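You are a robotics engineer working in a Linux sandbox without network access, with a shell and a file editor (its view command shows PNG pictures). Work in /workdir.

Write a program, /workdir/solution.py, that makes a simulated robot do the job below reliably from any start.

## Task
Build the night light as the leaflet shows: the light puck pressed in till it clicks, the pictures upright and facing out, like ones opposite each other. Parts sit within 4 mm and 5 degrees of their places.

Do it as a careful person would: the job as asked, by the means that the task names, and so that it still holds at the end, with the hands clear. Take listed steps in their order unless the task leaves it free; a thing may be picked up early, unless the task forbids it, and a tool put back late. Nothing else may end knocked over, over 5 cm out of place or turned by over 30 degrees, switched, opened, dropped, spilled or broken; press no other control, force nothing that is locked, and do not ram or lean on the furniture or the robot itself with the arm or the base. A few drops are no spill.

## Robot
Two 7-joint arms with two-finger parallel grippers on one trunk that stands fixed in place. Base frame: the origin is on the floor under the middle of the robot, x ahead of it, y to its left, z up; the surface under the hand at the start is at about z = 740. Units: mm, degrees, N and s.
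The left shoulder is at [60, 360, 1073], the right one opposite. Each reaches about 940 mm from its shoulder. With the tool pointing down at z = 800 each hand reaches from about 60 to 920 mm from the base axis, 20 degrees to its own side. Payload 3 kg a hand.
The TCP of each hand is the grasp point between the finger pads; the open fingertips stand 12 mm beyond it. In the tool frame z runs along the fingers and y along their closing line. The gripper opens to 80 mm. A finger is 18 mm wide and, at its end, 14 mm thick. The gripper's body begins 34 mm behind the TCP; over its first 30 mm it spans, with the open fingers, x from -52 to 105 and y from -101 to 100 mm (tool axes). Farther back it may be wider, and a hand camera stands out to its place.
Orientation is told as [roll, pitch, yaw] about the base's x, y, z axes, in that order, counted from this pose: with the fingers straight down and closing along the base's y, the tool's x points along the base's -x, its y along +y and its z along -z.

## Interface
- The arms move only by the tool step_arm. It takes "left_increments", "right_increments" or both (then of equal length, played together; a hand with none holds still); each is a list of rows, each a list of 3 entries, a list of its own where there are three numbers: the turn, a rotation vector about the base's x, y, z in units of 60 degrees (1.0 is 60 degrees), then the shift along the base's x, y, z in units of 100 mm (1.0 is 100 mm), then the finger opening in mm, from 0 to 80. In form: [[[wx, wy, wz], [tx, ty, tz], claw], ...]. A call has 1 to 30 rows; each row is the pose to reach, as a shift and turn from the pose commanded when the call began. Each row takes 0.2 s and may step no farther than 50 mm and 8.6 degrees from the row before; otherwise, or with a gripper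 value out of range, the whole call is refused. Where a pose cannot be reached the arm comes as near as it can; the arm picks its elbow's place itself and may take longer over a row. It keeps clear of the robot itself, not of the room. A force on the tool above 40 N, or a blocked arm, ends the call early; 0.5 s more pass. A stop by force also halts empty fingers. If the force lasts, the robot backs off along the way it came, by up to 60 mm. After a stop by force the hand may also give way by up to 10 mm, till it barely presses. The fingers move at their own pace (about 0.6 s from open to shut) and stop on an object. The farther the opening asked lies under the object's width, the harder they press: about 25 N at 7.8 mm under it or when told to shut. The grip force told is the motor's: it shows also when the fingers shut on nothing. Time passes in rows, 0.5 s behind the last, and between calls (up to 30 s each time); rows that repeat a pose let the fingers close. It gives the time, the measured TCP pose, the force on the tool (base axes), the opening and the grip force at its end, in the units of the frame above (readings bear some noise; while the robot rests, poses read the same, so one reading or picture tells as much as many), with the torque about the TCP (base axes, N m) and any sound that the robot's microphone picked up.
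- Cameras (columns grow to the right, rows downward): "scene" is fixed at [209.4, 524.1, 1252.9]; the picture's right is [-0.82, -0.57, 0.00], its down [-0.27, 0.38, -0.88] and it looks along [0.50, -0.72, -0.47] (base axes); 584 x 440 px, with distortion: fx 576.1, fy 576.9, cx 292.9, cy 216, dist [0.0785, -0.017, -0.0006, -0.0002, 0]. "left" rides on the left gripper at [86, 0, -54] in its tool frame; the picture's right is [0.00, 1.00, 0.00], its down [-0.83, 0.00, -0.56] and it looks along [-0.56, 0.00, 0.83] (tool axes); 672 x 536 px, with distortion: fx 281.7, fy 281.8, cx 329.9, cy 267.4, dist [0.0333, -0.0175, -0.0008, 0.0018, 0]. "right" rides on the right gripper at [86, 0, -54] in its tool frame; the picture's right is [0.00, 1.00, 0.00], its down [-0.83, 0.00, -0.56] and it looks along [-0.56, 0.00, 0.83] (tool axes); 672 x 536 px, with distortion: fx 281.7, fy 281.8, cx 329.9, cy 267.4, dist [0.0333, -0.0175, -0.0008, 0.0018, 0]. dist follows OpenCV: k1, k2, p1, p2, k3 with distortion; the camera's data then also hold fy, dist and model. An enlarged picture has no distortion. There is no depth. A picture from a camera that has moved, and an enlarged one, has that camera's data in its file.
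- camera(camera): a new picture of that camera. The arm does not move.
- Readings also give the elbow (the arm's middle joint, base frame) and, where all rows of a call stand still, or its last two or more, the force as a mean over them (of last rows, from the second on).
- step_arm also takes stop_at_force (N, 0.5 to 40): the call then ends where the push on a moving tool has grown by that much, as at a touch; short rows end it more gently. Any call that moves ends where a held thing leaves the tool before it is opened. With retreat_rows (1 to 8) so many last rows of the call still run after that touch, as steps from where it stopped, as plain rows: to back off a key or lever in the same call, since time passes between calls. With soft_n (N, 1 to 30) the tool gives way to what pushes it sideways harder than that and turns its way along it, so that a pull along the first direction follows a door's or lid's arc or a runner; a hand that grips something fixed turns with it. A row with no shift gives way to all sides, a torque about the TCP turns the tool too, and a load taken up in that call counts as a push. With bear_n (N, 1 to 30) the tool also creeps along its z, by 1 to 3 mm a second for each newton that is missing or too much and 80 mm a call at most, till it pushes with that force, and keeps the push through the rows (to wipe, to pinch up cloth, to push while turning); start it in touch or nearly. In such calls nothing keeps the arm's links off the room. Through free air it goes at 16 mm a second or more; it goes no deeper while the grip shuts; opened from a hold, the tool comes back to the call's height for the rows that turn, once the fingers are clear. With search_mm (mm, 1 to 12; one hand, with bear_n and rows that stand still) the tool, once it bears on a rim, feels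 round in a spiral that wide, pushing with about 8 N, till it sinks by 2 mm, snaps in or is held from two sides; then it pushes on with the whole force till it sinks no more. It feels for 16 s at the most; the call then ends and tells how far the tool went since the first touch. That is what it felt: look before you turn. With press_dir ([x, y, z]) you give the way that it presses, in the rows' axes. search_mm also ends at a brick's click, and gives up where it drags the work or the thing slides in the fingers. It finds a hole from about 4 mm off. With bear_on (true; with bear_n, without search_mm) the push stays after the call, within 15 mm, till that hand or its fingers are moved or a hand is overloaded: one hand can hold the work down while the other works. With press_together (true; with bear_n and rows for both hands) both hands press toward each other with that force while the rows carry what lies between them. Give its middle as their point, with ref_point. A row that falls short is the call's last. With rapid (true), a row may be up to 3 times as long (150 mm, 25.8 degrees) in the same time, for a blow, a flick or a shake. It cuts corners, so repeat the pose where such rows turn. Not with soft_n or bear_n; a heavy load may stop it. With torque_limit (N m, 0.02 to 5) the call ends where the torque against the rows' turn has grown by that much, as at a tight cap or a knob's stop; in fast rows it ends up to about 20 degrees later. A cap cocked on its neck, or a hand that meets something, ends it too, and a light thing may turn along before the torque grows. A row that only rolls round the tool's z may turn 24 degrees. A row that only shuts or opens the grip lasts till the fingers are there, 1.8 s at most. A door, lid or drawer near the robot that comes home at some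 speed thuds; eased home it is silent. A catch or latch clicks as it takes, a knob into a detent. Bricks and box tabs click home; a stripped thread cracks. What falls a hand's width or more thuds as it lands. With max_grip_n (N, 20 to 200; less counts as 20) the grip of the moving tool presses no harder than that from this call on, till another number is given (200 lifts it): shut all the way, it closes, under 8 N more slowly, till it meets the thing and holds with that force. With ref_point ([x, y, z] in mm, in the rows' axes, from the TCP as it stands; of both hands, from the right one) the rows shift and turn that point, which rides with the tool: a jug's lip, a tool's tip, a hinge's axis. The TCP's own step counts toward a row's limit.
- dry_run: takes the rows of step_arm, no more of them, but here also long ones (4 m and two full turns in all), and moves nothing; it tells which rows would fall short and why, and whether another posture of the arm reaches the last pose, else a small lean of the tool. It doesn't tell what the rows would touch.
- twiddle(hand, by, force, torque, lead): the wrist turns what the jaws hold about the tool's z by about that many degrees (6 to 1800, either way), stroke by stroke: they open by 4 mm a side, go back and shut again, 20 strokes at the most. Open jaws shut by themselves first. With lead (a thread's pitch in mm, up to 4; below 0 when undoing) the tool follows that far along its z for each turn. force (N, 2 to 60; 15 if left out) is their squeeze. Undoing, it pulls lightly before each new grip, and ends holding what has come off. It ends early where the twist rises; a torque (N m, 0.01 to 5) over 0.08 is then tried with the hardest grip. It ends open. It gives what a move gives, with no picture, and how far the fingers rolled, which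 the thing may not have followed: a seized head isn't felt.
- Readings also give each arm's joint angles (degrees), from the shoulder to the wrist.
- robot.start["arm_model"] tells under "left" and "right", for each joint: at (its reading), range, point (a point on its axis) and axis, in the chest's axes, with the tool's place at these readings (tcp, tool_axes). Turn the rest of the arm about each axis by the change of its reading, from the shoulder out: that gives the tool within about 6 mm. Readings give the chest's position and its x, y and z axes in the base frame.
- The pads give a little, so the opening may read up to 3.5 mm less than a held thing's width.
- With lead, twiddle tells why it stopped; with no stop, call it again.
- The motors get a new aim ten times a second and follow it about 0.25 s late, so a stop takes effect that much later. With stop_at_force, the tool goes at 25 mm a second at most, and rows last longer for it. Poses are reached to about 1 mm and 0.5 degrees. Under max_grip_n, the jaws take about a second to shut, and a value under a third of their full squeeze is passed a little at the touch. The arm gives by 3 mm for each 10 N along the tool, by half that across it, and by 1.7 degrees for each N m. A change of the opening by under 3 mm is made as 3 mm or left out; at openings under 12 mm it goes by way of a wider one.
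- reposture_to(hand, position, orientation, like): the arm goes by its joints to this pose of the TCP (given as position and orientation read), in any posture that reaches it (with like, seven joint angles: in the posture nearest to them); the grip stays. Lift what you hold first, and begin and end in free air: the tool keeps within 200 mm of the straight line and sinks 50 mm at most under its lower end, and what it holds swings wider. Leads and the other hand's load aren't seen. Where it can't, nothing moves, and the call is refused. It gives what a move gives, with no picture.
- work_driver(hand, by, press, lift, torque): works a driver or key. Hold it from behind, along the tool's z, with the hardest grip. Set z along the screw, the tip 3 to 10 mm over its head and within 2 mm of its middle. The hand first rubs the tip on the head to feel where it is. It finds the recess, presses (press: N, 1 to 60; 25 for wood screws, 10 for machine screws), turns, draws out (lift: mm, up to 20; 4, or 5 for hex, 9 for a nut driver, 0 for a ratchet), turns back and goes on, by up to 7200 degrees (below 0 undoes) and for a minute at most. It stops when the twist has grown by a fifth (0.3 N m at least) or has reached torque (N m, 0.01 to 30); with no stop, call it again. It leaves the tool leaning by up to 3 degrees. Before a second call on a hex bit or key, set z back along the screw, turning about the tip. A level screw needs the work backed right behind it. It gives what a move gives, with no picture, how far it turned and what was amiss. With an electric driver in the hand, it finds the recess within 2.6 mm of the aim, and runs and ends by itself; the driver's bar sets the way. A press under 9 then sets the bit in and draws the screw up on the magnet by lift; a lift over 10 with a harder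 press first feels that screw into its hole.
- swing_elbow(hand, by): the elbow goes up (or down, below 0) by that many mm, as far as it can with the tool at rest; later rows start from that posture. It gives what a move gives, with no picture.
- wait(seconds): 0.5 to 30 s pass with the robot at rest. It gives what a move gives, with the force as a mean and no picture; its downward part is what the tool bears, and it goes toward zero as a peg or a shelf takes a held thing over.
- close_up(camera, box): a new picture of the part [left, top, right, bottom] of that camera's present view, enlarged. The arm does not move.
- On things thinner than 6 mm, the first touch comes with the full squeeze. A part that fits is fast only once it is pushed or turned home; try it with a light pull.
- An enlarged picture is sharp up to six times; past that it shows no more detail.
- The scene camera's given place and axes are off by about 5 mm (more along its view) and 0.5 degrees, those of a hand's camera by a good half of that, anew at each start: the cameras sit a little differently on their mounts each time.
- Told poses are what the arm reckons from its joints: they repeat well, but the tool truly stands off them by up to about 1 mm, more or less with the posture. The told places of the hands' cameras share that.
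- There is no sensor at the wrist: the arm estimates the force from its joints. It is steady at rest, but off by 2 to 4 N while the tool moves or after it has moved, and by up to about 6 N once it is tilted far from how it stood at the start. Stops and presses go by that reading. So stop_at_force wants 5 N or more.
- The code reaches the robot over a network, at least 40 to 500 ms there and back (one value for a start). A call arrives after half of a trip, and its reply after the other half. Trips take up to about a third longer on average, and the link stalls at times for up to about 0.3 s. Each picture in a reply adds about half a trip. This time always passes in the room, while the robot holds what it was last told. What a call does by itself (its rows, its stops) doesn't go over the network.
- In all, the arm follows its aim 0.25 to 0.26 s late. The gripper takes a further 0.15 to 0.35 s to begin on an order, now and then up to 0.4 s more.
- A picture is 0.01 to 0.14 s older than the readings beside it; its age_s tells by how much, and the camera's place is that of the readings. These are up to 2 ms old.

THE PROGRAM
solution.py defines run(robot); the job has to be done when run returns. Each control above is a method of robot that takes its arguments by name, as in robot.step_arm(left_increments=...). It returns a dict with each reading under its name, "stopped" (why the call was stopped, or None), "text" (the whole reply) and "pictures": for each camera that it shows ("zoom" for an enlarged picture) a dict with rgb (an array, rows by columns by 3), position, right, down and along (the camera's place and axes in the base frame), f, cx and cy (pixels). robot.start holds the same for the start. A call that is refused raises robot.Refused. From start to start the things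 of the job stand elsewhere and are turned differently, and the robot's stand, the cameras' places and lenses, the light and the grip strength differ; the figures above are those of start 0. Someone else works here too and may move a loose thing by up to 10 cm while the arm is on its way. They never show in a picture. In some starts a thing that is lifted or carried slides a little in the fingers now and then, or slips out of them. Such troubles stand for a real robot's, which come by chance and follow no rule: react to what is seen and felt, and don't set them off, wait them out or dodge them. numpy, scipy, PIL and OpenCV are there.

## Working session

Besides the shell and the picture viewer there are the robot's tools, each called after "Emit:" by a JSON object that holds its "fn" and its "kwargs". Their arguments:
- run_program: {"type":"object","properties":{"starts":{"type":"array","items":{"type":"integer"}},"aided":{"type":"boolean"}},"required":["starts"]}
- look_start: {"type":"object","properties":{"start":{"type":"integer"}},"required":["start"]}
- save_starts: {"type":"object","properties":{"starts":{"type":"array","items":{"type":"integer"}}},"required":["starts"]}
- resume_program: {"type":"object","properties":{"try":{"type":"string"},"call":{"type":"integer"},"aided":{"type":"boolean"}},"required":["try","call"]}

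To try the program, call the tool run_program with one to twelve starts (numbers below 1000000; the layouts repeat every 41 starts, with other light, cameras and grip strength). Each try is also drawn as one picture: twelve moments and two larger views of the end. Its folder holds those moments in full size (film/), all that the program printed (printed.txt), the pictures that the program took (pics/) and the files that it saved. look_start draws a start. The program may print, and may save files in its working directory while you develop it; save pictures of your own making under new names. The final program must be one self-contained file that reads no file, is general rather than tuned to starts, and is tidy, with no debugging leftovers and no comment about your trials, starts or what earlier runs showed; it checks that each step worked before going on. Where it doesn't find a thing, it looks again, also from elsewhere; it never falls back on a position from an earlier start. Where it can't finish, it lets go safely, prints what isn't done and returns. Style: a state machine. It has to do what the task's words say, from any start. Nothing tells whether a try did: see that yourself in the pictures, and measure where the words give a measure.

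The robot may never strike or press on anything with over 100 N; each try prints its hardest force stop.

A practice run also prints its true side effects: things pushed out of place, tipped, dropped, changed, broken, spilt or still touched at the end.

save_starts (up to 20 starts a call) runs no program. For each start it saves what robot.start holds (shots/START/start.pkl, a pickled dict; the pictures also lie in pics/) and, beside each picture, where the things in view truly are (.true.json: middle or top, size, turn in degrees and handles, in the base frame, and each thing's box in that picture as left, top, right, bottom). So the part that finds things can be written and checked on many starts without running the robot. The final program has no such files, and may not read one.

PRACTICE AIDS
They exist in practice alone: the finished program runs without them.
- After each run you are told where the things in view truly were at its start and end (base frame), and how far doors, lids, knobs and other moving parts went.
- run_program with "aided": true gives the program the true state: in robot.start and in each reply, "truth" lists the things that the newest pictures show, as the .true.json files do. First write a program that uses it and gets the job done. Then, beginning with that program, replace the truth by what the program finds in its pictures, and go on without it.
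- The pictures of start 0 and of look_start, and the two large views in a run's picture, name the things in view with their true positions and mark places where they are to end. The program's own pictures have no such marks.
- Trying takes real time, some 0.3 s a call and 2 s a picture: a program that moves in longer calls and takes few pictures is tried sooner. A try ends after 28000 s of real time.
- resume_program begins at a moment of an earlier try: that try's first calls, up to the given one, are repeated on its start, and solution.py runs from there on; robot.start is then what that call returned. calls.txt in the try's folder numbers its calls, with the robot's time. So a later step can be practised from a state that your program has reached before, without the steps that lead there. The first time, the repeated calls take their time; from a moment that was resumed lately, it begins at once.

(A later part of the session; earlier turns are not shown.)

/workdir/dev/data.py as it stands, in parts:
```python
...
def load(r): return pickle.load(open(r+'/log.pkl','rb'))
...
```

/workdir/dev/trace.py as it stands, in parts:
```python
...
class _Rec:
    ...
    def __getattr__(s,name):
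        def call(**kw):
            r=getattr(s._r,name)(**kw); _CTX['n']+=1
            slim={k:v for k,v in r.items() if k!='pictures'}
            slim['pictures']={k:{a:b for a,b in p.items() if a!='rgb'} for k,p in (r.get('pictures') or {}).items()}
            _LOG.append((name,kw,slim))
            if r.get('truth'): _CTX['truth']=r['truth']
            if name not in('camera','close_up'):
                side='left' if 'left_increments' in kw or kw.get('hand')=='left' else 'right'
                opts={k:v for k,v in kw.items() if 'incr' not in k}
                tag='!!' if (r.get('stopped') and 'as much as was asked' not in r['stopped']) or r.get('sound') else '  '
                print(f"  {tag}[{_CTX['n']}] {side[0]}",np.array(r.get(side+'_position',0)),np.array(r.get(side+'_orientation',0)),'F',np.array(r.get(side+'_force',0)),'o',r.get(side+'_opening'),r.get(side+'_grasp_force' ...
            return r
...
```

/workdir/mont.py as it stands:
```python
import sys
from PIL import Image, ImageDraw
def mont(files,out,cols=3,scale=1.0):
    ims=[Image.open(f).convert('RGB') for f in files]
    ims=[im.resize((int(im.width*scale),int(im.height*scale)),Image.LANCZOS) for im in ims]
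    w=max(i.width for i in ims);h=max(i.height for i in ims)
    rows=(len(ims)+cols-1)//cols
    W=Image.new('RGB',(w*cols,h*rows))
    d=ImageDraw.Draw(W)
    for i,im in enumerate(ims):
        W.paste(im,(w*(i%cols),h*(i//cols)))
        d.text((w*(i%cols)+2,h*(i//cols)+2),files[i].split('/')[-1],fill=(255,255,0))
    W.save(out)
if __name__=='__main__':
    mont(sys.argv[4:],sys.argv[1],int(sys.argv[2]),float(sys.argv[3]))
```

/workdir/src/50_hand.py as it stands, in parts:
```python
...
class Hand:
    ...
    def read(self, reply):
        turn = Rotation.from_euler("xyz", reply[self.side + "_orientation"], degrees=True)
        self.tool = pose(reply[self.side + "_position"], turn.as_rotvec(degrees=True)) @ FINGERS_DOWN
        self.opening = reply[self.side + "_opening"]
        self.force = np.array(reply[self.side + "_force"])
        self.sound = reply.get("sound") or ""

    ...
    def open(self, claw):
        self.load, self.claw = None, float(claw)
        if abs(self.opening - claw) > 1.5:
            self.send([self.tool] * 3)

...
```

View /workdir/runs/010_start6/film.png

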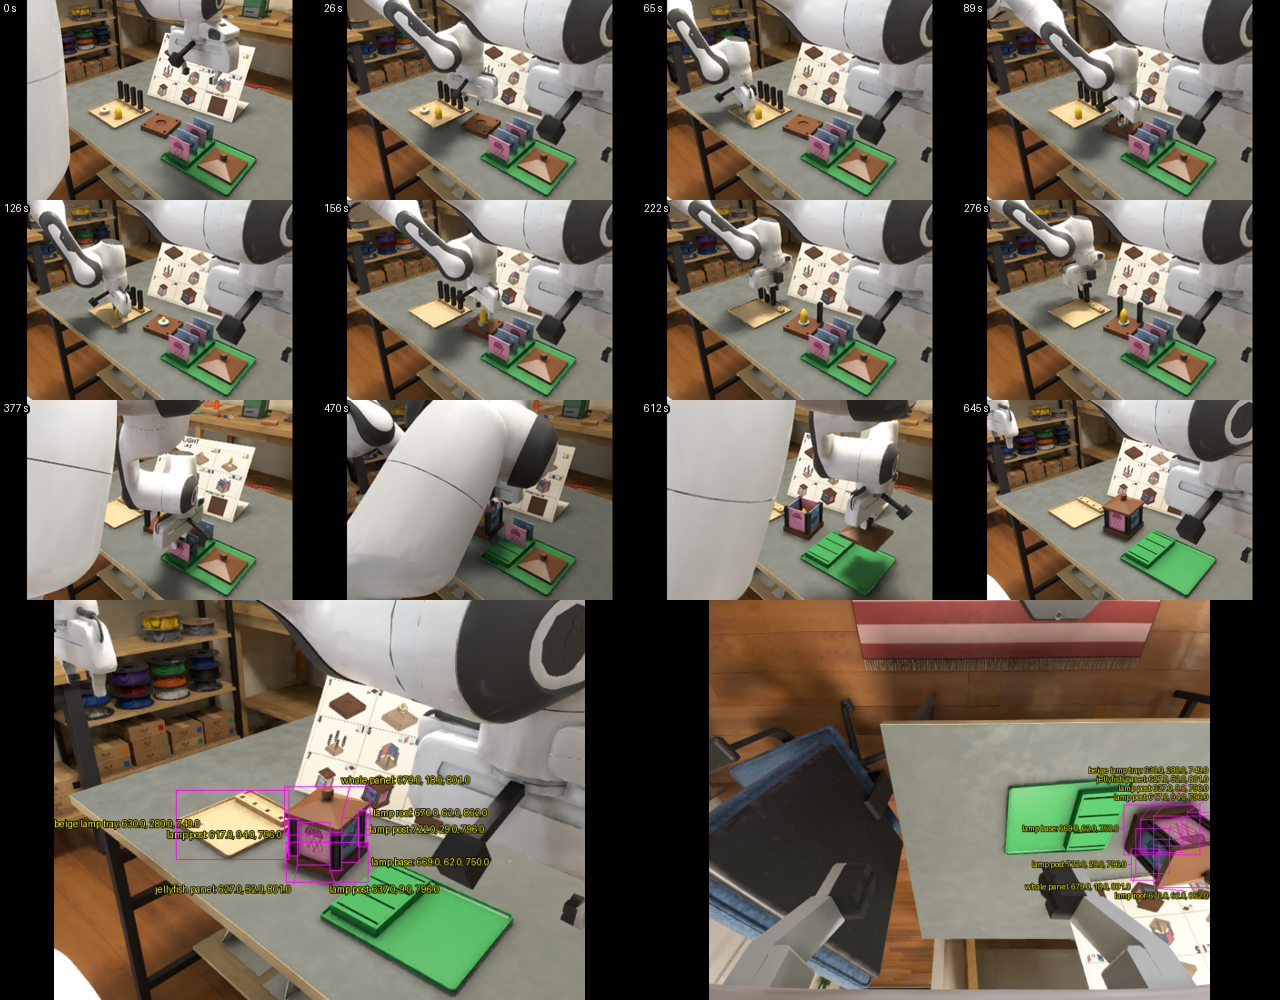

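```bash
cd /workdir; sed -n 1,95p runs/010_start6/printed.txt | sed 's/ q \[.*//' | cut -c1-170
```

```text
== survey  [0] cpu 0
    [1] l [ 660.6  130.5 1069.3] [ 0.2 15.   0.3] F [1.9 0.6 2. ] o 79.9 0.1   
    [2] r [ 659.7 -230.9 1070.6] [ 0.4 15.1  0. ] F [-0.4 -0.1  0.6] o 79.9 0.1   
    fit[3] pads at [-2.03  2.    2.68] yaw -0.1 lean [ 0.05 -0.  ] moved [-2.03  2.    2.68] [ 0.05 -0.   -0.08] support 0.79
    fit[4] pads at [ 1.89  0.37 -1.63] yaw -0.0 lean [0. 0.] moved [ 1.89  0.37 -1.63] [ 0.  0. -0.] support 0.74
== make_room  [6] cpu 7
    [7] r [ 421.4 -399.2 1060.3] [-0.4 -0.1  0.1] F [-0.6  0.3 -1. ] o 79.9 0.0   
    [8] r [ 418.7 -400.  1059. ] [-0.1  0.3  0.1] F [-0.7 -1.3  0.6] o 79.9 0.0   
    [9] r [ 420.2 -400.  1060.2] [ 0.3 -0.1 -0.4] F [-1.6 -0.3 -0.9] o 79.9 0.1   
    [10] r [ 420.  -400.  1060.1] [-0.1 -0.5  0.1] F [-0.5 -0.6 -0.3] o 79.9 0.0   
    [11] l [ 660.3  129.8 1070. ] [ 0.  14.9  0.2] F [-0.8  0.5  0.9] o 50.0 0.0   
    [12] l [659.7 111.1 875.4] [ 0.1  0.3 12.8] F [ 2.1  2.3 -0.8] o 50.0 0.0   
    [13] l [659.2 111.1 847.1] [ 0.  -0.3 12.8] F [ 0.  -0.9  0. ] o 50.0 0.1   
    [14] l [658.8 111.2 848. ] [-0.2  0.2 13.1] F [-1.6 -1.   0.4] o 50.0 0.1   
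    [15] l [658.6 111.3 846.9] [ 0.  -0.2 13.2] F [-0.9 -0.8  1.8] o 50.0 0.0   
    [16] l [659.4 110.4 848. ] [ 0.  -0.2 13.2] F [ 0.  -0.1  1.9] o 50.0 0.1   
    fit[17] BASE at [669.05  75.65 740.02] yaw 12.3 lean [-0. -0.] moved [1.55 0.65 0.02] [-0.   -0.   -0.69] support 0.99
    [18] l [661.9 112.1 782.8] [ 0.   0.2 12.3] F [ 0.1 -0.2  1.2] o 50.0 0.1   
    [19] l [661.  111.6 782.1] [ 0.   0.3 12.3] F [-0.3 -0.5  0.8] o 50.0 0.2   
    [20] l [661.6 112.2 782.1] [ 0.3 -0.2 12.3] F [-0.1 -0.1  1.1] o 50.0 0.0   
    [21] l [661.  112.  783.1] [-0.2 -0.1 12.2] F [ 0.7 -0.2  1. ] o 50.0 0.1   
    [22] l [661.  111.9 766.5] [-0.1 -0.1 12.3] F [-0.8 -0.3 -0.3] o 50.0 0.0 {'stop_at_force': 8}  
    [23] l [660.9 112.  766.7] [ 0.  -0.1 12.3] F [-0.3  0.3 -0.6] o 35.0 23.9 {'max_grip_n': 25}  
    [24] l [659.4 100.4 767.6] [ 0.2  0.  12.8] F [-1.3 -0.1  0.9] o 35.0 23.9 {'stop_at_force': 15}  
    [25] l [659.3 100.7 767.7] [-0.1  0.4 12.8] F [-1.3  0.1  0.7] o 50.0 0.0   
    [26] l [659.9 101.4 847.3] [-0.1  0.4 12.9] F [0.9 0.4 0.8] o 50.0 0.1   
    fit[27] BASE at [668.12  63.5  740.03] yaw 12.7 lean [ 0. -0.] moved [ 0.54 -0.91  0.03] [ 0.   -0.   -0.11] support 0.99
== make_room  [27] cpu 7
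== next_part  [27] cpu 7
== locate puck [27] cpu 7
    [28] l [659.4 101.1 847.8] [-0.1  0.4 12.8] F [0.1 0.  0.7] o 79.9 0.1   
    [29] l [659.2 101.5 873. ] [-0.1  0.4 12.8] F [ 1.2  1.8 -0.6] o 79.9 0.0   
    [30] l [573.4 310.8 873.3] [  0.1  -0.2 -14.9] F [0.5 0.8 1.1] o 79.9 0.1   
    [31] l [571.7 312.8 836.3] [  0.1  -0.2 -14.9] F [-0.5  0.2 -0.5] o 79.9 0.0   
    [32] l [572.3 313.2 835.2] [ -0.3   0.1 -15.4] F [-0.1  0.1 -0.7] o 79.9 0.0   
    [33] l [572.9 312.3 835.4] [  0.4   0.2 -14.9] F [ 0.7  0.4 -0.9] o 79.9 0.1   
    [34] l [572.9 312.4 835.5] [  0.1  -0.2 -14.9] F [ 0.7  1.8 -1.5] o 79.9 0.0   
    fit[35] PUCK at [574.35 312.28 744.03] yaw 0.0 lean [-0. -0.] moved [ 1.85 -0.22  0.03] [-0. -0.  0.] support 0.85
== grasp puck [35] cpu 8
    [36] l [572.4 312.1 836.2] [ -0.3   0.1 -14.9] F [ 1.   0.7 -0.2] o 32.0 0.2   
    [37] l [574.1 312.8 796. ] [  0.2  -0.2 -14.9] F [ 0.9 -1.   1.1] o 32.0 0.1   
    [38] l [574.3 312.5 795.4] [  0.2  -0.2 -14.9] F [ 0.4 -1.3  0.7] o 32.0 0.1   
    [39] l [574.2 312.  795.9] [ -0.3   0.  -14.9] F [-1.4  0.8  2.3] o 32.0 0.0   
    [40] l [574.4 312.2 796.1] [ -0.3   0.  -14.9] F [-1.6  0.8  2.4] o 32.0 0.0   
    fit[41] PUCK at [574.36 312.56 744.09] yaw -0.0 lean [-0. -0.] moved [0.01 0.28 0.06] [-0. -0. -0.] support 0.92
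    [42] l [574.7 312.1 775.2] [  0.4   0.3 -15.4] F [ 0.2 -1.4  0.8] o 32.0 0.1 {'stop_at_force': 8}  
    [43] l [574.1 312.1 776.4] [  0.1  -0.1 -14.9] F [-1.2 -0.9  0. ] o 32.0 0.1   
    [44] l [574.  312.2 775.3] [  0.1  -0.1 -14.9] F [-2.  -0.6  0.2] o 32.0 0.0   
    [45] l [574.2 312.7 775.4] [ -0.3   0.1 -14.9] F [-1.  -0.5  0.6] o 32.0 0.1   
    [46] l [574.2 312.8 775.4] [  0.    0.  -15.2] F [-0.7 -0.9  0.4] o 32.0 0.1   
    [47] l [574.2 312.8 775.3] [  0.    0.  -15.2] F [-0.6 -0.6  0.5] o 12.6 40.0 {'max_grip_n': 40}  
    [48] l [574.4 311.4 799.4] [  0.    0.  -15.2] F [-0.8 -1.  -2.2] o 12.6 40.2   
== carry puck [48] cpu 8
    [49] l [574.5 312.1 892.5] [ -0.1   0.  -15.2] F [ 2.7  1.5 -1.6] o 12.6 40.1   
    [50] l [668.   62.9 892.4] [  0.1   0.2 -17.1] F [-0.4 -0.8 -0.4] o 12.6 40.1   
    [51] l [668.4  64.3 813.8] [  0.2  -0.3 -17.3] F [-0.3  0.1 -0.3] o 12.6 39.7   
    [52] l [667.7  63.5 813.7] [ -0.3   0.  -17.3] F [-0.3  0.4  1. ] o 12.6 40.1   
    [53] l [668.5  63.3 813.2] [  0.2   0.1 -17.3] F [0.  1.  1.4] o 12.6 40.3   
    [54] l [668.5  63.4 813.2] [  0.2   0.1 -17.3] F [0.1 0.9 1.5] o 12.6 39.9   
== align puck [54] cpu 8
    fit[55] BASE at [668.22  63.45 739.88] yaw 12.7 lean [ 0. -0.] moved [ 0.1  -0.05 -0.14] [ 0.    0.   -0.01] support 0.97
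    fit[56] PUCK at [669.2   63.42 782.55] yaw -2.3 lean [-0.29 -1.76] moved [ 0.72 -0.1   0.85] [-0.51 -1.8  -0.01] support 0.84
    [57] l [667.3  63.  796.1] [ -0.4   1.8 -17.3] F [-0.8 -0.2  2.4] o 12.6 39.8   
    [58] l [669.1  63.5 795.2] [  0.1   1.6 -17.3] F [ 0.  -0.5 -0.5] o 12.6 39.9   
    [59] l [668.7  63.  795.2] [ -0.2   2.3 -17.3] F [-0.1 -0.1 -0.5] o 12.6 40.2   
    [60] l [668.5  63.4 795.5] [  0.1   1.6 -17.3] F [-1.  -0.1 -0.9] o 12.6 40.3   
    fit[61] BASE at [668.04  63.42 739.88] yaw 12.7 lean [0. 0.] moved [-0.18 -0.03 -0.  ] [0.   0.   0.03] support 0.94
    fit[62] PUCK at [668.29  63.64 764.95] yaw -2.3 lean [ 0.03 -0.28] moved [-0.13  0.02  0.11] [-0.03  0.02  0.  ] support 0.92
    [63] l [668.6  63.4 795.6] [  0.1   1.6 -17.3] F [-1.2 -0.1 -0.9] o 12.6 40.0   
    [64] l [668.4  62.8 795.5] [ -0.2   2.3 -17.3] F [ 0.  -0.6 -1.1] o 12.6 39.9   
    [65] l [668.1  63.6 795.2] [  0.1   1.6 -17.3] F [2.  0.8 0.5] o 12.6 39.9   
    [66] l [668.1  63.6 795.2] [  0.    1.6 -17.3] F [1.8 0.9 0.6] o 12.6 39.7   
== insert puck [66] cpu 8
    [67] l [669.2  63.  786.8] [ -0.1   1.9 -17.3] F [ 1.1 -0.1  2.9] o 12.6 40.0 {'stop_at_force': 8}  
    [68] l [669.   62.9 786.8] [ -0.1   1.7 -17.3] F [ 1.1 -0.3  1.8] o 12.6 39.9 {'stop_at_force': 8} stopped in row 6 (left hand): the force on the tool changed by as m
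    [69] l [668.5  62.1 786.7] [  0.1   2.1 -17.3] F [ 1.5 -0.6  0.1] o 20.7 0.1   
   short 2.276009063790866
== press puck [69] cpu 8
    [70] l [668.9  62.3 794.2] [  0.1   2.1 -17.3] F [-2.3 -0.6  0.5] o 20.7 0.1   
    [71] l [667.6  63.6 791.6] [ -0.3   0.2 -17.3] F [-1.5 -2.2  1.1] o 20.7 0.0   
    [72] l [668.3  63.  791.6] [  0.2   0.  -17.3] F [-0.4 -1.   0.7] o 20.7 0.1   
    [73] l [667.8  63.7 791.7] [  0.2   0.  -17.3] F [-0.4 -0.8  0.5] o 20.7 0.0   
    [74] l [668.7  63.5 791.8] [ -0.3   0.2 -17.3] F [ 0.7 -0.2  0.8] o 20.7 0.0   
    [75] l [669.2  62.5 784.5] [  0.   -0.3 -17.3] F [-6.4  5.6 26.2] o 20.7 0.1 {'stop_at_force': 35}  
  !![76] l [669.9  61.6 784.4] [  0.   -0.3 -17.3] F [-0.4  1.8  4.9] o 20.7 0.0 {'stop_at_force': 35} stopped in row 9 (left hand): the force on the tool passed its limi
== check puck [76] cpu 8
    [77] l [670.   62.7 808.4] [  0.   -0.4 -17.3] F [-0.7  0.6  0.5] o 20.7 0.0   
    [78] l [670.   62.7 808.4] [  0.   -0.4 -17.3] F [-0.6  0.5  0.6] o 79.9 0.1   
    [79] l [669.8  62.4 843.3] [  0.   -0.4 -17.2] F [ 0.5 -0.8 -0.7] o 79.9 0.0   
    fit[80] BASE at [668.97  62.23 739.94] yaw 12.8 lean [0. 0.] moved [ 0.92 -1.18  0.06] [0.   0.   0.06] support 0.98
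    fit[81] PUCK at [668.32  62.69 754.77] yaw -2.3 lean [0.12 0.45] moved [ 0.28 -0.73  0.89] [0.12 0.45 0.  ] support 0.84
== next_part puck [81] cpu 9
== locate diffuser [81] cpu 9
    [82] l [669.6  62.7 873.3] [  0.   -0.4 -17.3] F [ 0.  -0.6 -0.8] o 79.9 0.2   
    [83] l [590.6 239.2 873.8] [  0.2   0.1 -14.9] F [-2.2 -0.6 -0.7] o 79.9 0.1   
```

```bash
cd /workdir; cat > dev/show.py <<'E'
import sys,pickle
st,log=pickle.load(open(sys.argv[1]+'/log.pkl','rb'))
for n in sys.argv[2:]: print(n,log[int(n)-1][0],log[int(n)-1][2]['text'][:900].replace('\n',' | '),'\n')
E
python3 dev/show.py runs/010_start6 76; grep -n -E "^== (insert|align)|short|!!|stopped|fit.*(POST|DIFF|PANEL|GATE|ROOF)" runs/010_start6/printed.txt | sed 's/ q \[.*//;s/stopped in row/STOP/;s/(.* hand): the force on the tool changed.*//' | cut -c1-165 | awk 'NR<=48 || (NR>=68 && NR<=110)'; python3 -c "
import pickle
st,log=pickle.load(open('runs/010_start6/log.pkl','rb'))
print({k for _,_,r in log for k in r})"
```

```text
76 step_arm clock: 101.2 | left_position: [669.9, 61.6, 784.4] | left_orientation: [0.0, -0.3, -17.3] | left_force: [-0.4, 1.8, 4.9] | left_torque: [-0.12, -0.07, 0.08] | left_opening: 20.7 | left_grasp_force: 0.0 | left_joint angles: [1.1, 50.5, 28.7, 93.8, -32.4, 43.9, 27.4] | left_elbow: [349.1, 315.0, 1217.9] | right_position: [420.0, -400.0, 1060.1] | right_orientation: [-0.1, -0.5, 0.1] | right_force: [-1.1, -0.3, 0.4] | right_torque: [-0.16, 0.04, -0.02] | right_opening: 79.9 | right_grasp_force: 0.2 | right_joint angles: [1.1, -33.1, -7.0, 152.3, -4.5, 60.3, -2.7] | right_elbow: [-43.8, -371.9, 1381.9] | left joints allow a turn about the tool's z of: [250.0, -140.0] | chest position: [-0.1, 0.0, 1073.1] | chest axes: [[1.0, 0.0, 0.0001], [0.0, 1.0, 0.0], [-0.0001, 0.0, 1.0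]] | stops so far: 1, the hardest at 41 N | stopped in row 9 (left hand): the force on the tool passed its limit at 41 N (the readings are from after the stop); t 

60:== align puck [54] cpu 8
73:== insert puck [66] cpu 8
75:    [68] l [669.   62.9 786.8] [ -0.1   1.7 -17.3] F [ 1.1 -0.3  1.8] o 12.6 39.9 {'stop_at_force': 8} STOP 6 
77:   short 2.276009063790866
85:  !![76] l [669.9  61.6 784.4] [  0.   -0.3 -17.3] F [-0.4  1.8  4.9] o 20.7 0.0 {'stop_at_force': 35} STOP 9 (left hand): the force on the tool passed its limit 
100:    fit[88] DIFFUSER at [591.09 240.43 744.04] yaw -0.0 lean [-0.  0.] moved [1.09 0.43 0.04] [-0.  0. -0.] support 0.80
107:    fit[94] DIFFUSER at [591.21 240.49 744.07] yaw -0.0 lean [-0.  0.] moved [0.12 0.06 0.03] [-0.  0. -0.] support 0.98
122:== align diffuser [107] cpu 9
124:    fit[109] DIFFUSER at [669.44  62.6  810.1 ] yaw -2.4 lean [-0.32 -1.01] moved [0.21 0.01 0.3 ] [-0.3 -0.6 -0. ] support 1.00
130:    fit[115] DIFFUSER at [669.29  62.03 792.42] yaw -2.4 lean [-0.52 -0.54] moved [ 0.02 -0.04  0.12] [-0.15 -0.38  0.  ] support 0.99
135:== insert diffuser [119] cpu 10
140:   short 0.5730228983740062
146:    fit[128] DIFFUSER at [669.66  63.2  771.37] yaw -2.4 lean [0.4  1.03] moved [ 0.57  0.8  -0.48] [ 0.4   1.03 -0.  ] support 0.84
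154:    fit[134] POST at [686.23 214.54 758.  ] yaw -0.1 lean [0. 0.] moved [ 1.23  0.54 -0.  ] [ 0.    0.   -0.06] support 0.92
161:    fit[140] POST at [686.33 214.32 758.01] yaw -0.1 lean [0. 0.] moved [ 0.11 -0.22  0.01] [ 0.    0.   -0.01] support 0.93
176:== align post [153] cpu 10
178:    fit[155] POST at [722.32  29.45 794.02] yaw 102.8 lean [-0.15  0.08] moved [ 0.05 -0.02 -0.08] [-0.13 -0.02 -0.07] support 0.89
184:    fit[161] POST at [721.67  29.02 778.23] yaw 102.7 lean [ 0.21 -0.27] moved [ 0.01 -0.04  0.01] [-0.01 -0.03 -0.11] support 0.90
187:== insert post [163] cpu 11
192:   short -0.11128901895483523
198:    fit[172] POST at [723.06  28.54 759.04] yaw 103.2 lean [-0.12  0.1 ] moved [ 1.23 -0.8  -1.1 ] [-0.12  0.1   0.41] support 0.92
205:    fit[177] POST at [685.62 258.53 757.99] yaw -0.1 lean [-0.  0.] moved [ 0.62  0.53 -0.01] [-0.   0.  -0.1] support 0.88
212:    fit[183] POST at [685.75 258.03 758.02] yaw -0.2 lean [0. 0.] moved [ 0.13 -0.5   0.03] [ 0.   0.  -0.1] support 0.93
227:== align post [196] cpu 11
229:    fit[198] POST at [704.39 114.31 795.05] yaw 102.4 lean [-0.16  0.04] moved [ 0.66  0.08 -0.15] [-0.18  0.14 -0.18] support 0.90
235:    fit[204] POST at [703.01 115.05 778.19] yaw 102.3 lean [0.28 0.38] moved [-0.03 -0.03  0.04] [ 0.01 -0.06 -0.08] support 0.89
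240:== insert post [208] cpu 12
243:    [211] l [702.3 114.1 837.3] [ 0.2 -0.1 12.7] F [-1.1 -0.9 -0.4] o 16.0 40.0 {'stop_at_force': 8} STOP 8 
245:   short -0.01883030976966893
251:    fit[217] POST at [702.92 114.67 759.92] yaw 102.5 lean [-0.05  0.03] moved [ 0.07 -0.09 -0.19] [-0.05  0.03  0.05] support 0.95
258:    fit[222] POST at [685.71 302.4  757.96] yaw -0.3 lean [-0.  0.] moved [ 0.71  0.4  -0.04] [-0.    0.   -0.28] support 0.88
265:    fit[228] POST at [685.62 302.39 757.95] yaw -0.2 lean [0. 0.] moved [-0.09 -0.01 -0.01] [0.   0.   0.12] support 0.90
280:== align post [241] cpu 12
282:    fit[243] POST at [636.19   8.43 794.31] yaw 102.6 lean [-0.38  0.07] moved [-0.01 -0.21  0.21] [-0.26 -0.01 -0.1 ] support 0.92
288:    fit[249] POST at [635.87   9.   777.99] yaw 102.6 lean [0.04 0.61] moved [-0.05  0.04 -0.02] [ 0.02  0.05 -0.04] support 0.87
290:== insert post [250] cpu 13
295:   short 0.19526762994132696
301:    fit[259] POST at [636.86   9.1  759.45] yaw 102.5 lean [-0.11  0.06] moved [ 0.28  0.1  -0.34] [-0.11  0.06 -0.07] support 0.95
308:    fit[264] POST at [685.47 346.51 758.04] yaw -0.3 lean [-0.  0.] moved [0.47 0.51 0.04] [-0.   0.  -0.3] support 0.91
315:    fit[270] POST at [685.71 346.61 758.15] yaw -0.2 lean [-0.  0.] moved [0.24 0.1  0.11] [-0.    0.    0.11] support 0.93
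330:== align post [283] cpu 14
332:    fit[285] POST at [618.34  95.41 795.44] yaw 12.9 lean [-0.05 -0.26] moved [0.28 0.05 0.24] [-0.1  -0.07 -0.1 ] support 0.94
338:    fit[291] POST at [616.99  94.86 778.13] yaw 12.8 lean [0.28 0.08] moved [ 0.06  0.02 -0.01] [ 0.01 -0.04  0.03] support 0.88
343:== insert post [295] cpu 14
346:    [298] l [616.5  94.7 836.8] [ 0.  -0.3 12.4] F [-0.5 -0.1  1.6] o 16.0 39.8 {'stop_at_force': 8} STOP 8 
348:   short -0.08399938381603533
354:    fit[304] POST at [616.88  94.85 759.82] yaw 12.4 lean [-0.1   0.07] moved [-0.16  0.22 -0.3 ] [-0.1   0.07 -0.33] support 0.95
365:    fit[313] PANEL at [ 569.73 -103.43  744.09] yaw 4.8 lean [0. 0.] moved [0.67 0.54 0.09] [0.  0.  0.8] support 1.00
451:    fit[385] GATE at [679.08  17.58 759.67] yaw 103.0 lean [0. 0.] moved [-0.06 -0.77 -0.05] [-0.    0.   -0.02] support 0.93
452:    fit[385] PANEL at [678.72  18.13 849.87] yaw 102.7 lean [-0.26  0.08] moved [ 0.03 -0.03  0.06] [ 0.02 -0.19  0.02] support 0.96
457:== insert panel [389] cpu 17
460:    [392] r [680.8  18.6 835.9] [  -0.1    0.2 -167.3] F [-0.3 -1.6  0.5] o 3.1 40.1 {'stop_at_force': 8} STOP 8 
462:   short 0.4457153060902783
468:    fit[398] PANEL at [682.63  18.42 762.24] yaw 102.8 lean [ 0.26 -1.18] moved [3.49 0.07 2.52] [ 0.27 -1.18 -0.21] support 1.00
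475:    fit[403] PANEL at [661.77 -95.89 744.11] yaw 4.8 lean [ 0. -0.] moved [0.93 1.67 0.11] [ 0.   -0.    0.83] support 1.00
482:    fit[409] PANEL at [661.65 -96.16 744.17] yaw 4.8 lean [ 0. -0.] moved [-0.13 -0.27  0.06] [-0.   -0.   -0.02] support 1.00
496:== align panel [421] cpu 17
497:    fit[423] GATE at [626.32  51.52 759.45] yaw 13.1 lean [-0.  0.] moved [ 0.15  0.1  -0.22] [0.   0.   0.12] support 0.86
498:    fit[423] GATE at [626.55  50.6  759.56] yaw 12.8 lean [-0.  0.] moved [ 0.23 -0.92  0.11] [-0.    0.   -0.28] support 0.94
499:    fit[423] PANEL at [626.58  50.43 866.93] yaw 13.1 lean [-0.48 -0.08] moved [ 0.18 -0.31  0.43] [-0.36 -0.16 -0.22] support 0.90
504:    fit[429] GATE at [626.33  51.8  759.44] yaw 13.0 lean [-0.  0.] moved [ 0.15  0.38 -0.23] [0.   0.   0.03] support 0.86
505:    fit[429] GATE at [626.53  50.66 759.62] yaw 12.8 lean [-0.  0.] moved [ 0.2  -1.14  0.17] [-0.    0.   -0.18] support 0.95
506:    fit[429] PANEL at [626.86  52.2  848.81] yaw 13.4 lean [ 0.04 -0.27] moved [-0.04 -0.14 -0.52] [ 0.13  0.13 -0.08] support 0.95
511:== insert panel [433] cpu 18
516:   short 0.06318812317067568
522:    fit[442] PANEL at [627.16  48.3  760.8 ] yaw 13.5 lean [-0.03  0.01] moved [ 0.82 -3.5   1.35] [-0.03  0.01  0.48] support 1.00
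529:    fit[447] PANEL at [ 708.15 -102.63  744.06] yaw 4.6 lean [-0. -0.] moved [ 1.42 -8.29  0.06] [-0.   -0.    0.63] support 0.81
536:    fit[453] PANEL at [708.12 -98.98 744.02] yaw 4.8 lean [-0. -0.] moved [-0.02  3.66 -0.04] [-0.    0.    0.21] support 0.94
550:== align panel [465] cpu 19
551:    fit[467] GATE at [659.53 103.89 759.67] yaw -77.1 lean [-0.  0.] moved [ 0.23 -0.7   0.24] [-0.   -0.   -0.06] support 0.83
552:    fit[467] GATE at [659.67 103.26 759.55] yaw -77.2 lean [-0.  0.] moved [ 0.14 -0.64 -0.12] [-0.   -0.   -0.07] support 0.92
553:    fit[467] PANEL at [658.63 104.46 866.61] yaw -77.3 lean [-0.08 -0.24] moved [0.25 0.19 0.11] [ 0.1  -0.1  -0.14] support 0.60
558:    fit[473] GATE at [659.79 104.19 759.85] yaw -77.1 lean [-0.  0.] moved [ 0.49 -0.4   0.43] [ 0.   -0.   -0.06] support 0.83
559:    fit[473] GATE at [659.74 103.35 759.6 ] yaw -77.2 lean [-0.  0.] moved [-0.05 -0.84 -0.26] [-0.    0.   -0.05] support 0.90
560:    fit[473] PANEL at [660.94 104.15 850.43] yaw -76.7 lean [0.1  0.23] moved [1.74 0.66 0.12] [0.08 0.45 0.16] support 0.61
565:== insert panel [477] cpu 20
566:    [478] r [657.5 104.3 920.3] [-0.4 -0.7 12.7] F [-1.  -0.4  0.3] o 3.1 40.2 {'stop_at_force': 8} STOP 7 
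568:   short 92.3838207449761
569:== align panel [479] cpu 20
570:    fit[481] GATE at [659.65 104.07 759.63] yaw -77.1 lean [-0.  0.] moved [ 0.35 -0.53  0.2 ] [-0.   -0.   -0.03] support 0.82
571:    fit[481] GATE at [659.63 103.42 759.63] yaw -77.2 lean [-0.  0.] moved [-0.02 -0.65 -0.  ] [-0.   -0.   -0.07] support 0.93
572:    fit[481] PANEL at [666.44 104.5  852.71] yaw -77.3 lean [-0.34  0.34] moved [7.21 1.47 0.49] [-0.07 -0.22 -0.05] support 0.95
577:    fit[487] GATE at [659.5  103.99 759.68] yaw -77.1 lean [-0.  0.] moved [ 0.19 -0.6   0.26] [-0.   -0.   -0.02] support 0.84
578:    fit[487] GATE at [659.65 103.49 759.66] yaw -77.2 lean [-0.  0.] moved [ 0.15 -0.5  -0.02] [-0.   -0.   -0.08] support 0.94
579:    fit[487] PANEL at [658.99 103.6  848.93] yaw -77.3 lean [-0.34  0.43] moved [ 0.12  0.07 -0.6 ] [-0.02  0.2   0.03] support 0.95
584:== insert panel [491] cpu 21
587:    [494] r [650.  102.4 835.6] [-0.4 -0.3 13.1] F [-1.8 -0.6 -0.3] o 3.1 39.8 {'stop_at_force': 8} STOP 8 
589:   short 1.2253222483965374
595:    fit[500] PANEL at [656.99 103.05 763.65] yaw -77.0 lean [-0.03  0.06] moved [-2.5  -0.94  3.96] [-0.03  0.06  0.13] support 0.99
603:    fit[506] ROOF at [ 647.51 -214.96  743.83] yaw 4.7 lean [0. 0.] moved [ 0.01  0.04 -0.17] [ 0.    0.   -2.29] support 0.96
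610:    fit[512] ROOF at [ 647.78 -215.06  743.65] yaw 4.7 lean [0. 0.] moved [ 0.28 -0.1  -0.18] [0.   0.   0.01] support 0.94
{'right_force', '1.84 times; it has an f, cx and cy of its own', '1.99 times; it has an f, cx and cy of its own', '3.32 times; it has an f, cx and cy of its own', '1.40 times; it has an f, cx and cy of its own', '3.55 times; it has an f, cx and cy of its own', 'stopped in row 7 (right hand)', '4.06 times; it has an f, cx and cy of its own', '2.83 times; it has an f, cx and cy of its own', '1.41 times; it has an f, cx and cy of its own', 'stopped in row 6 (left hand)', '1.49 times; it has an f, cx and cy of its own', '1.93 times; it has an f, cx and cy of its own', 'right_orientation', '2.08 times; it has an f, cx and cy of its own', "right joints allow a turn about the tool's z of", '2.23 times; it has an f, cx and cy of its own', '2.92 times; it has an f, cx and cy of its own', 'right_joint angles', '2.84 times; it has an f, cx and cy of its own', 'taken', 'chest position', '2.51 times; it has an f, cx and cy of its own', '2.44 times; it has an f, cx and cy of its own', 'left_orientation', 'left_mean force', 'clock', '3.74 times; it has an f, cx and cy of its own', 'right_mean force', '2.53 times; it has an f, cx and cy of its own', '1.77 times; it has an f, cx and cy of its own', 'truth', '3.16 times; it has an f, cx and cy of its own', '2.90 times; it has an f, cx and cy of its own', '3.14 times; it has an f, cx and cy of its own', '2.58 times; it has an f, cx and cy of its own', 'right_grasp_force', '2.46 times; it has an f, cx and cy of its own', '2.41 times; it has an f, cx and cy of its own', '1.43 times; it has an f, cx and cy of its own', '4.04 times; it has an f, cx and cy of its own', 'left_joint angles', 'left_position', 'left_opening',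 '2.97 times; it has an f, cx and cy of its own', '2.36 times; it has an f, cx and cy of its own', '3.36 times; it has an f, cx and cy of its own', '2.86 times; it has an f, cx and cy of its own', '2.66 times; it has an f, cx and cy of its own', 'right_elbow', 'stopped in row 9 (left hand)', '1.28 times; it has an f, cx and cy of its own', '2.10 times; it has an f, cx and cy of its own', '2.07 times; it has an f, cx and cy of its own', '2.85 times; it has an f, cx and cy of its own', '2.47 times; it has an f, cx and cy of its own', '1.81 times; it has an f, cx and cy of its own', '3.06 times; it has an f, cx and cy of its own', 'stopped in row 8 (left hand)', 'text', '1.60 times; it has an f, cx and cy of its own', '4.14 times; it has an f, cx and cy of its own', 'right_position', 'right_opening', '2.71 times; it has an f, cx and cy of its own', "left joints allow a turn about the tool's z of", '2.18 times; it has an f, cx and cy of its own', '2.00 times; it has an f, cx and cy of its own', '1.42 times; it has an f, cx and cy of its own', '3.41 times; it has an f, cx and cy of its own', '2.19 times; it has an f, cx and cy of its own', '1.68 times; it has an f, cx and cy of its own', 'left_elbow', '2.45 times; it has an f, cx and cy of its own', '3.08 times; it has an f, cx and cy of its own', '3.25 times; it has an f, cx and cy of its own', '2.64 times; it has an f, cx and cy of its own', 'heard', '3.35 times; it has an f, cx and cy of its own', '3.34 times; it has an f, cx and cy of its own', 'stopped in row 8 (right hand)', '1.47 times; it has an f, cx and cy of its own', '2.70 times; it has an f, cx and cy of its own', 'right_torque', '3.10 times; it has an f, cx and cy of its own', '3.11 times; it has an f, cx and cy of its own', '2.87 times; it has an f, cx and cy of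 its own', '2.09 times; it has an f, cx and cy of its own', '3.15 times; it has an f, cx and cy of its own', '1.91 times; it has an f, cx and cy of its own', '3.37 times; it has an f, cx and cy of its own', 'left_grasp_force', 'stopped', '2.63 times; it has an f, cx and cy of its own', '4.16 times; it has an f, cx and cy of its own', '3.50 times; it has an f, cx and cy of its own', '0.97 times; it has an f, cx and cy of its own', 'left_force', 'chest axes', 'pictures', 'left_torque', 'stops so far'}
```

```bash
cd /workdir; python3 -c "
import pickle
st,log=pickle.load(open('runs/010_start6/log.pkl','rb'))
for i,(n,kw,r) in enumerate(log):
    if 'heard' in r: print(i+1,r['heard'],r['left_position'],r['right_position'])
print(log[75][2]['stopped']); print(log[0][2]['left joints allow a turn about the tool\'s z of'],log[0][2]['left_joint angles'])
"
sed -i "s/r.get('sound')/r.get('heard')/g" dev/trace.py; sed -i 's/reply.get("sound")/reply.get("heard")/' src/50_hand.py
cat > dev/replay.py <<'E'
"""replay.py RUN [draw]: runs the try's own solution.py (or the present one with 'new') on its recorded replies."""
import sys,pickle,glob,os,cv2,numpy as np,shutil
run=sys.argv[1].rstrip('/')
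st,log=pickle.load(open(run+'/log.pkl','rb'))
def rgb(n,k): return cv2.imread(f'{run}/pics/{n:03d}_{k}.png')[...,::-1].copy()
for k,p in st['pictures'].items(): p['rgb']=rgb(0,k)
class End(BaseException): pass
class R:
    start=st;n=0
    class Refused(Exception): pass
    def __getattr__(s,name):
        def call(**kw):
            if s.n>=len(log) or log[s.n][0]!=name: print('DIVERGED at',s.n+1,name); raise End
            r=dict(log[s.n][2]); s.n+=1
            r['pictures']={k:dict(p,rgb=rgb(s.n,k)) for k,p in r['pictures'].items()}
            return r
        return call
src='/workdir/solution.py' if 'new' in sys.argv else run+'/solution.py'
import types
m=types.ModuleType('sol');sys.modules['sol']=m;exec(compile(open(src).read(),src,'exec'),m.__dict__)
shutil.rmtree('/workdir/pics/fits',ignore_errors=True);os.makedirs('/workdir/pics/fits');m._CTX['draw']='/workdir/pics/fits'
try: m.run(R())
except End: pass
E
python3 dev/replay.py runs/010_start6 | tail -1; python3 mont.py pics/m.png 3 0.8 pics/fits/fit{056,081,447,453,467,481,500}_*.jpg;  ls pics/fits/fit{056,081,447,453,467,481,500}_*.jpg
```

```text
75 snap [669.2, 62.5, 784.5] [419.4, -400.0, 1060.3]
stopped in row 9 (left hand): the force on the tool passed its limit at 41 N (the readings are from after the stop); the commanded pose is now the measured one
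[260.0, -90.0] [-7.8, 31.5, 36.8, 78.9, -11.6, 89.0, 28.8]
[ WARN:0@0.668] global loadsave.cpp:275 findDecoder imread_('runs/010_start6/pics/003_left.png'): can't open/read file: check file path/integrity
Traceback (most recent call last):
  File "/workdir/mont.py", line 15, in <module>
    mont(sys.argv[4:],sys.argv[1],int(sys.argv[2]),float(sys.argv[3]))
    ~~~~^^^^^^^^^^^^^^^^^^^^^^^^^^^^^^^^^^^^^^^^^^^^^^^^^^^^^^^^^^^^^^
  File "/workdir/mont.py", line 4, in mont
    ims=[Image.open(f).convert('RGB') for f in files]
         ~~~~~~~~~~^^^
FileNotFoundError: [Errno 2] No such file or directory: 'pics/fits/fit056_*.jpg'
ls: cannot access 'pics/fits/fit056_*.jpg': No such file or directory
ls: cannot access 'pics/fits/fit081_*.jpg': No such file or directory
ls: cannot access 'pics/fits/fit447_*.jpg': No such file or directory
ls: cannot access 'pics/fits/fit453_*.jpg': No such file or directory
ls: cannot access 'pics/fits/fit467_*.jpg': No such file or directory
ls: cannot access 'pics/fits/fit481_*.jpg': No such file or directory
ls: cannot access 'pics/fits/fit500_*.jpg': No such file or directory
```

View /workdir/pics/m.png

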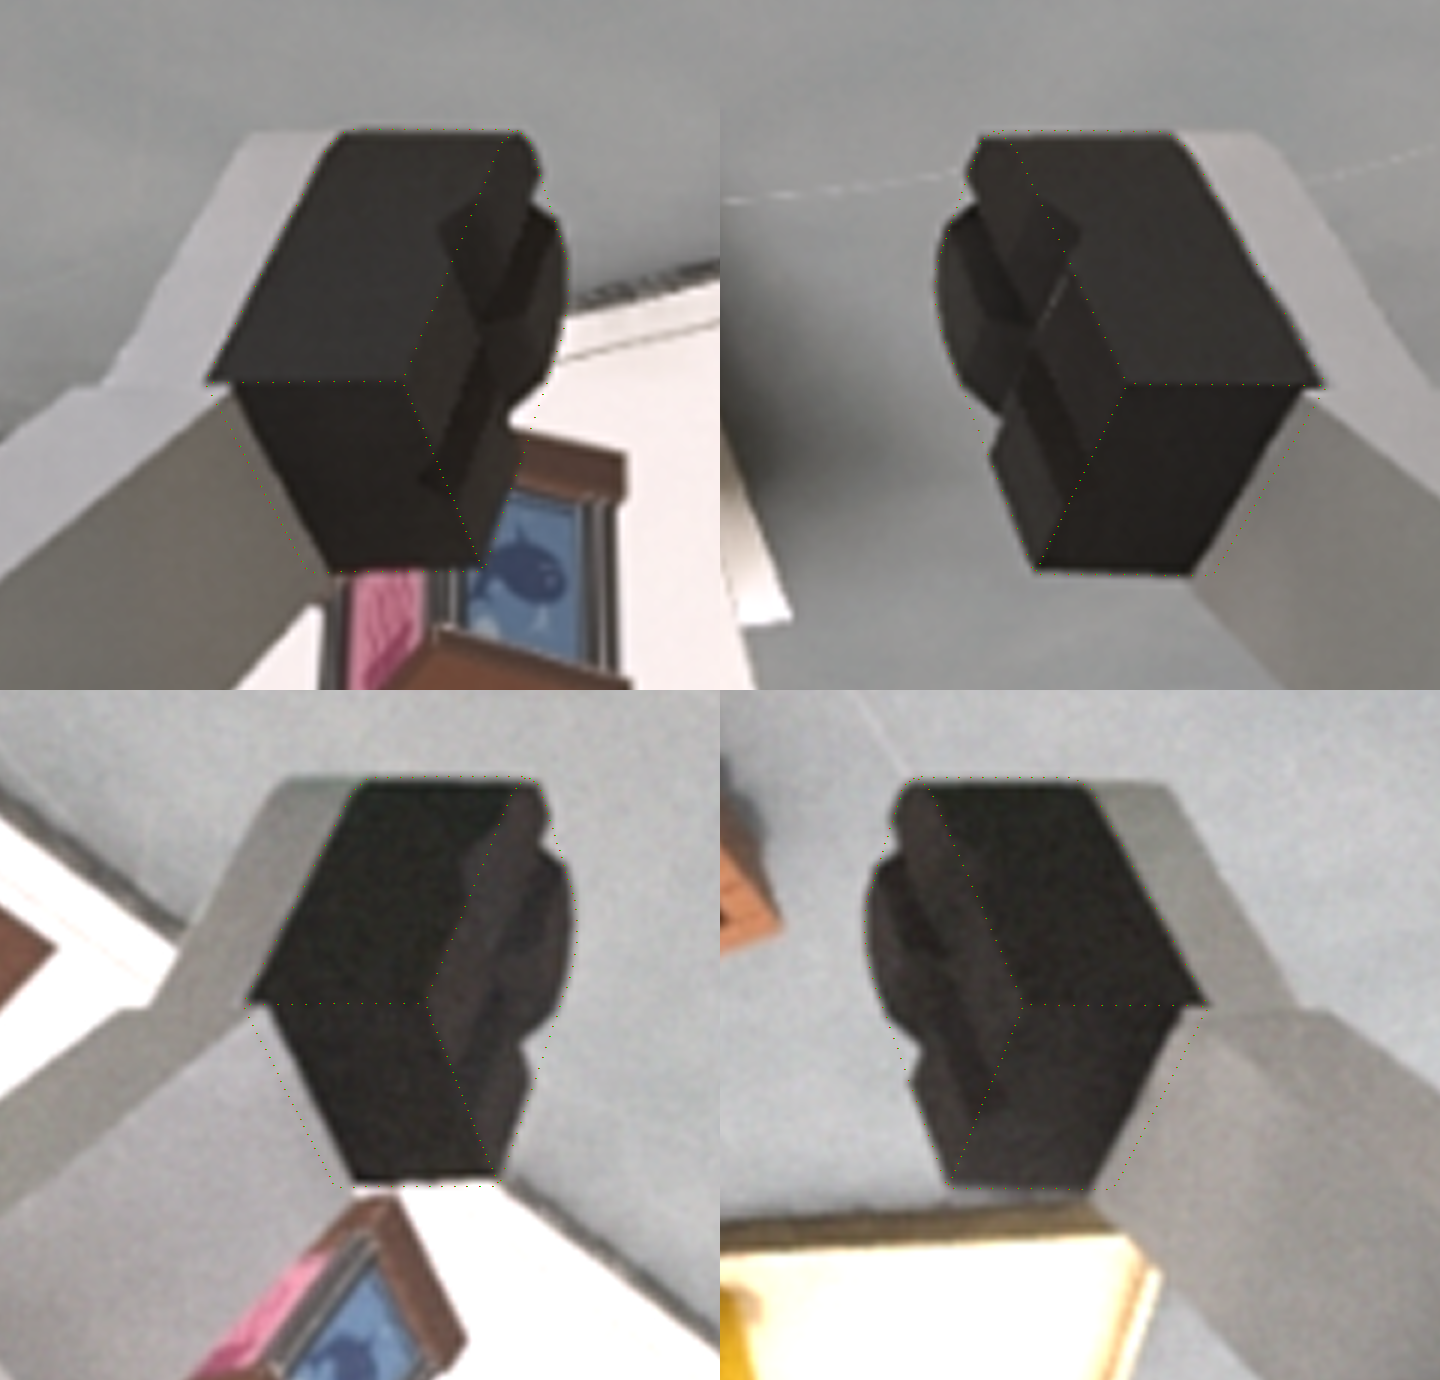

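```bash
cd /workdir; ls runs/010_start6/pics | grep png | head -12 | tr '\n' ' '; ls runs/010_start6/pics | grep -c png; du -sh runs/010_start6; df -h . | tail -1; head -8 runs/010_start6/calls.txt
```

```text
000_left.png 000_right.png 000_scene.png 004_left.png 005_right.png 006_left.png 007_right.png 021_zoom.png 033_zoom.png 042_zoom.png 049_zoom.png 066_zoom.png 101
60M	runs/010_start6
/dev/vda        252G  2.3G   79G   3% /
1 3.8 s step_arm
2 5.0 s step_arm
3 5.1 s camera
4 5.5 s camera
5 5.8 s camera
6 5.9 s camera
7 15.2 s step_arm
8 17.0 s step_arm
```

```bash
cd /workdir; python3 - <<'E'
s=open('dev/replay.py').read()
s=s.replace("def rgb(n,k): return cv2.imread(f'{run}/pics/{n:03d}_{k}.png')[...,::-1].copy()","""files=sorted((f for f in glob.glob(run+'/pics/*.png') if '/000_' not in f),key=lambda f:int(f.split('/')[-1].split('_')[0]))
def rgb(n,k): return cv2.imread(files.pop(0) if n else f'{run}/pics/000_{k}.png')[...,::-1].copy()""")
open('dev/replay.py','w').write(s)
E
python3 dev/replay.py runs/010_start6 | tail -1; python3 mont.py pics/m.png 3 0.8 pics/fits/fit{056,447,467,481,500}_*.jpg
```

```text
The night light is built.
```

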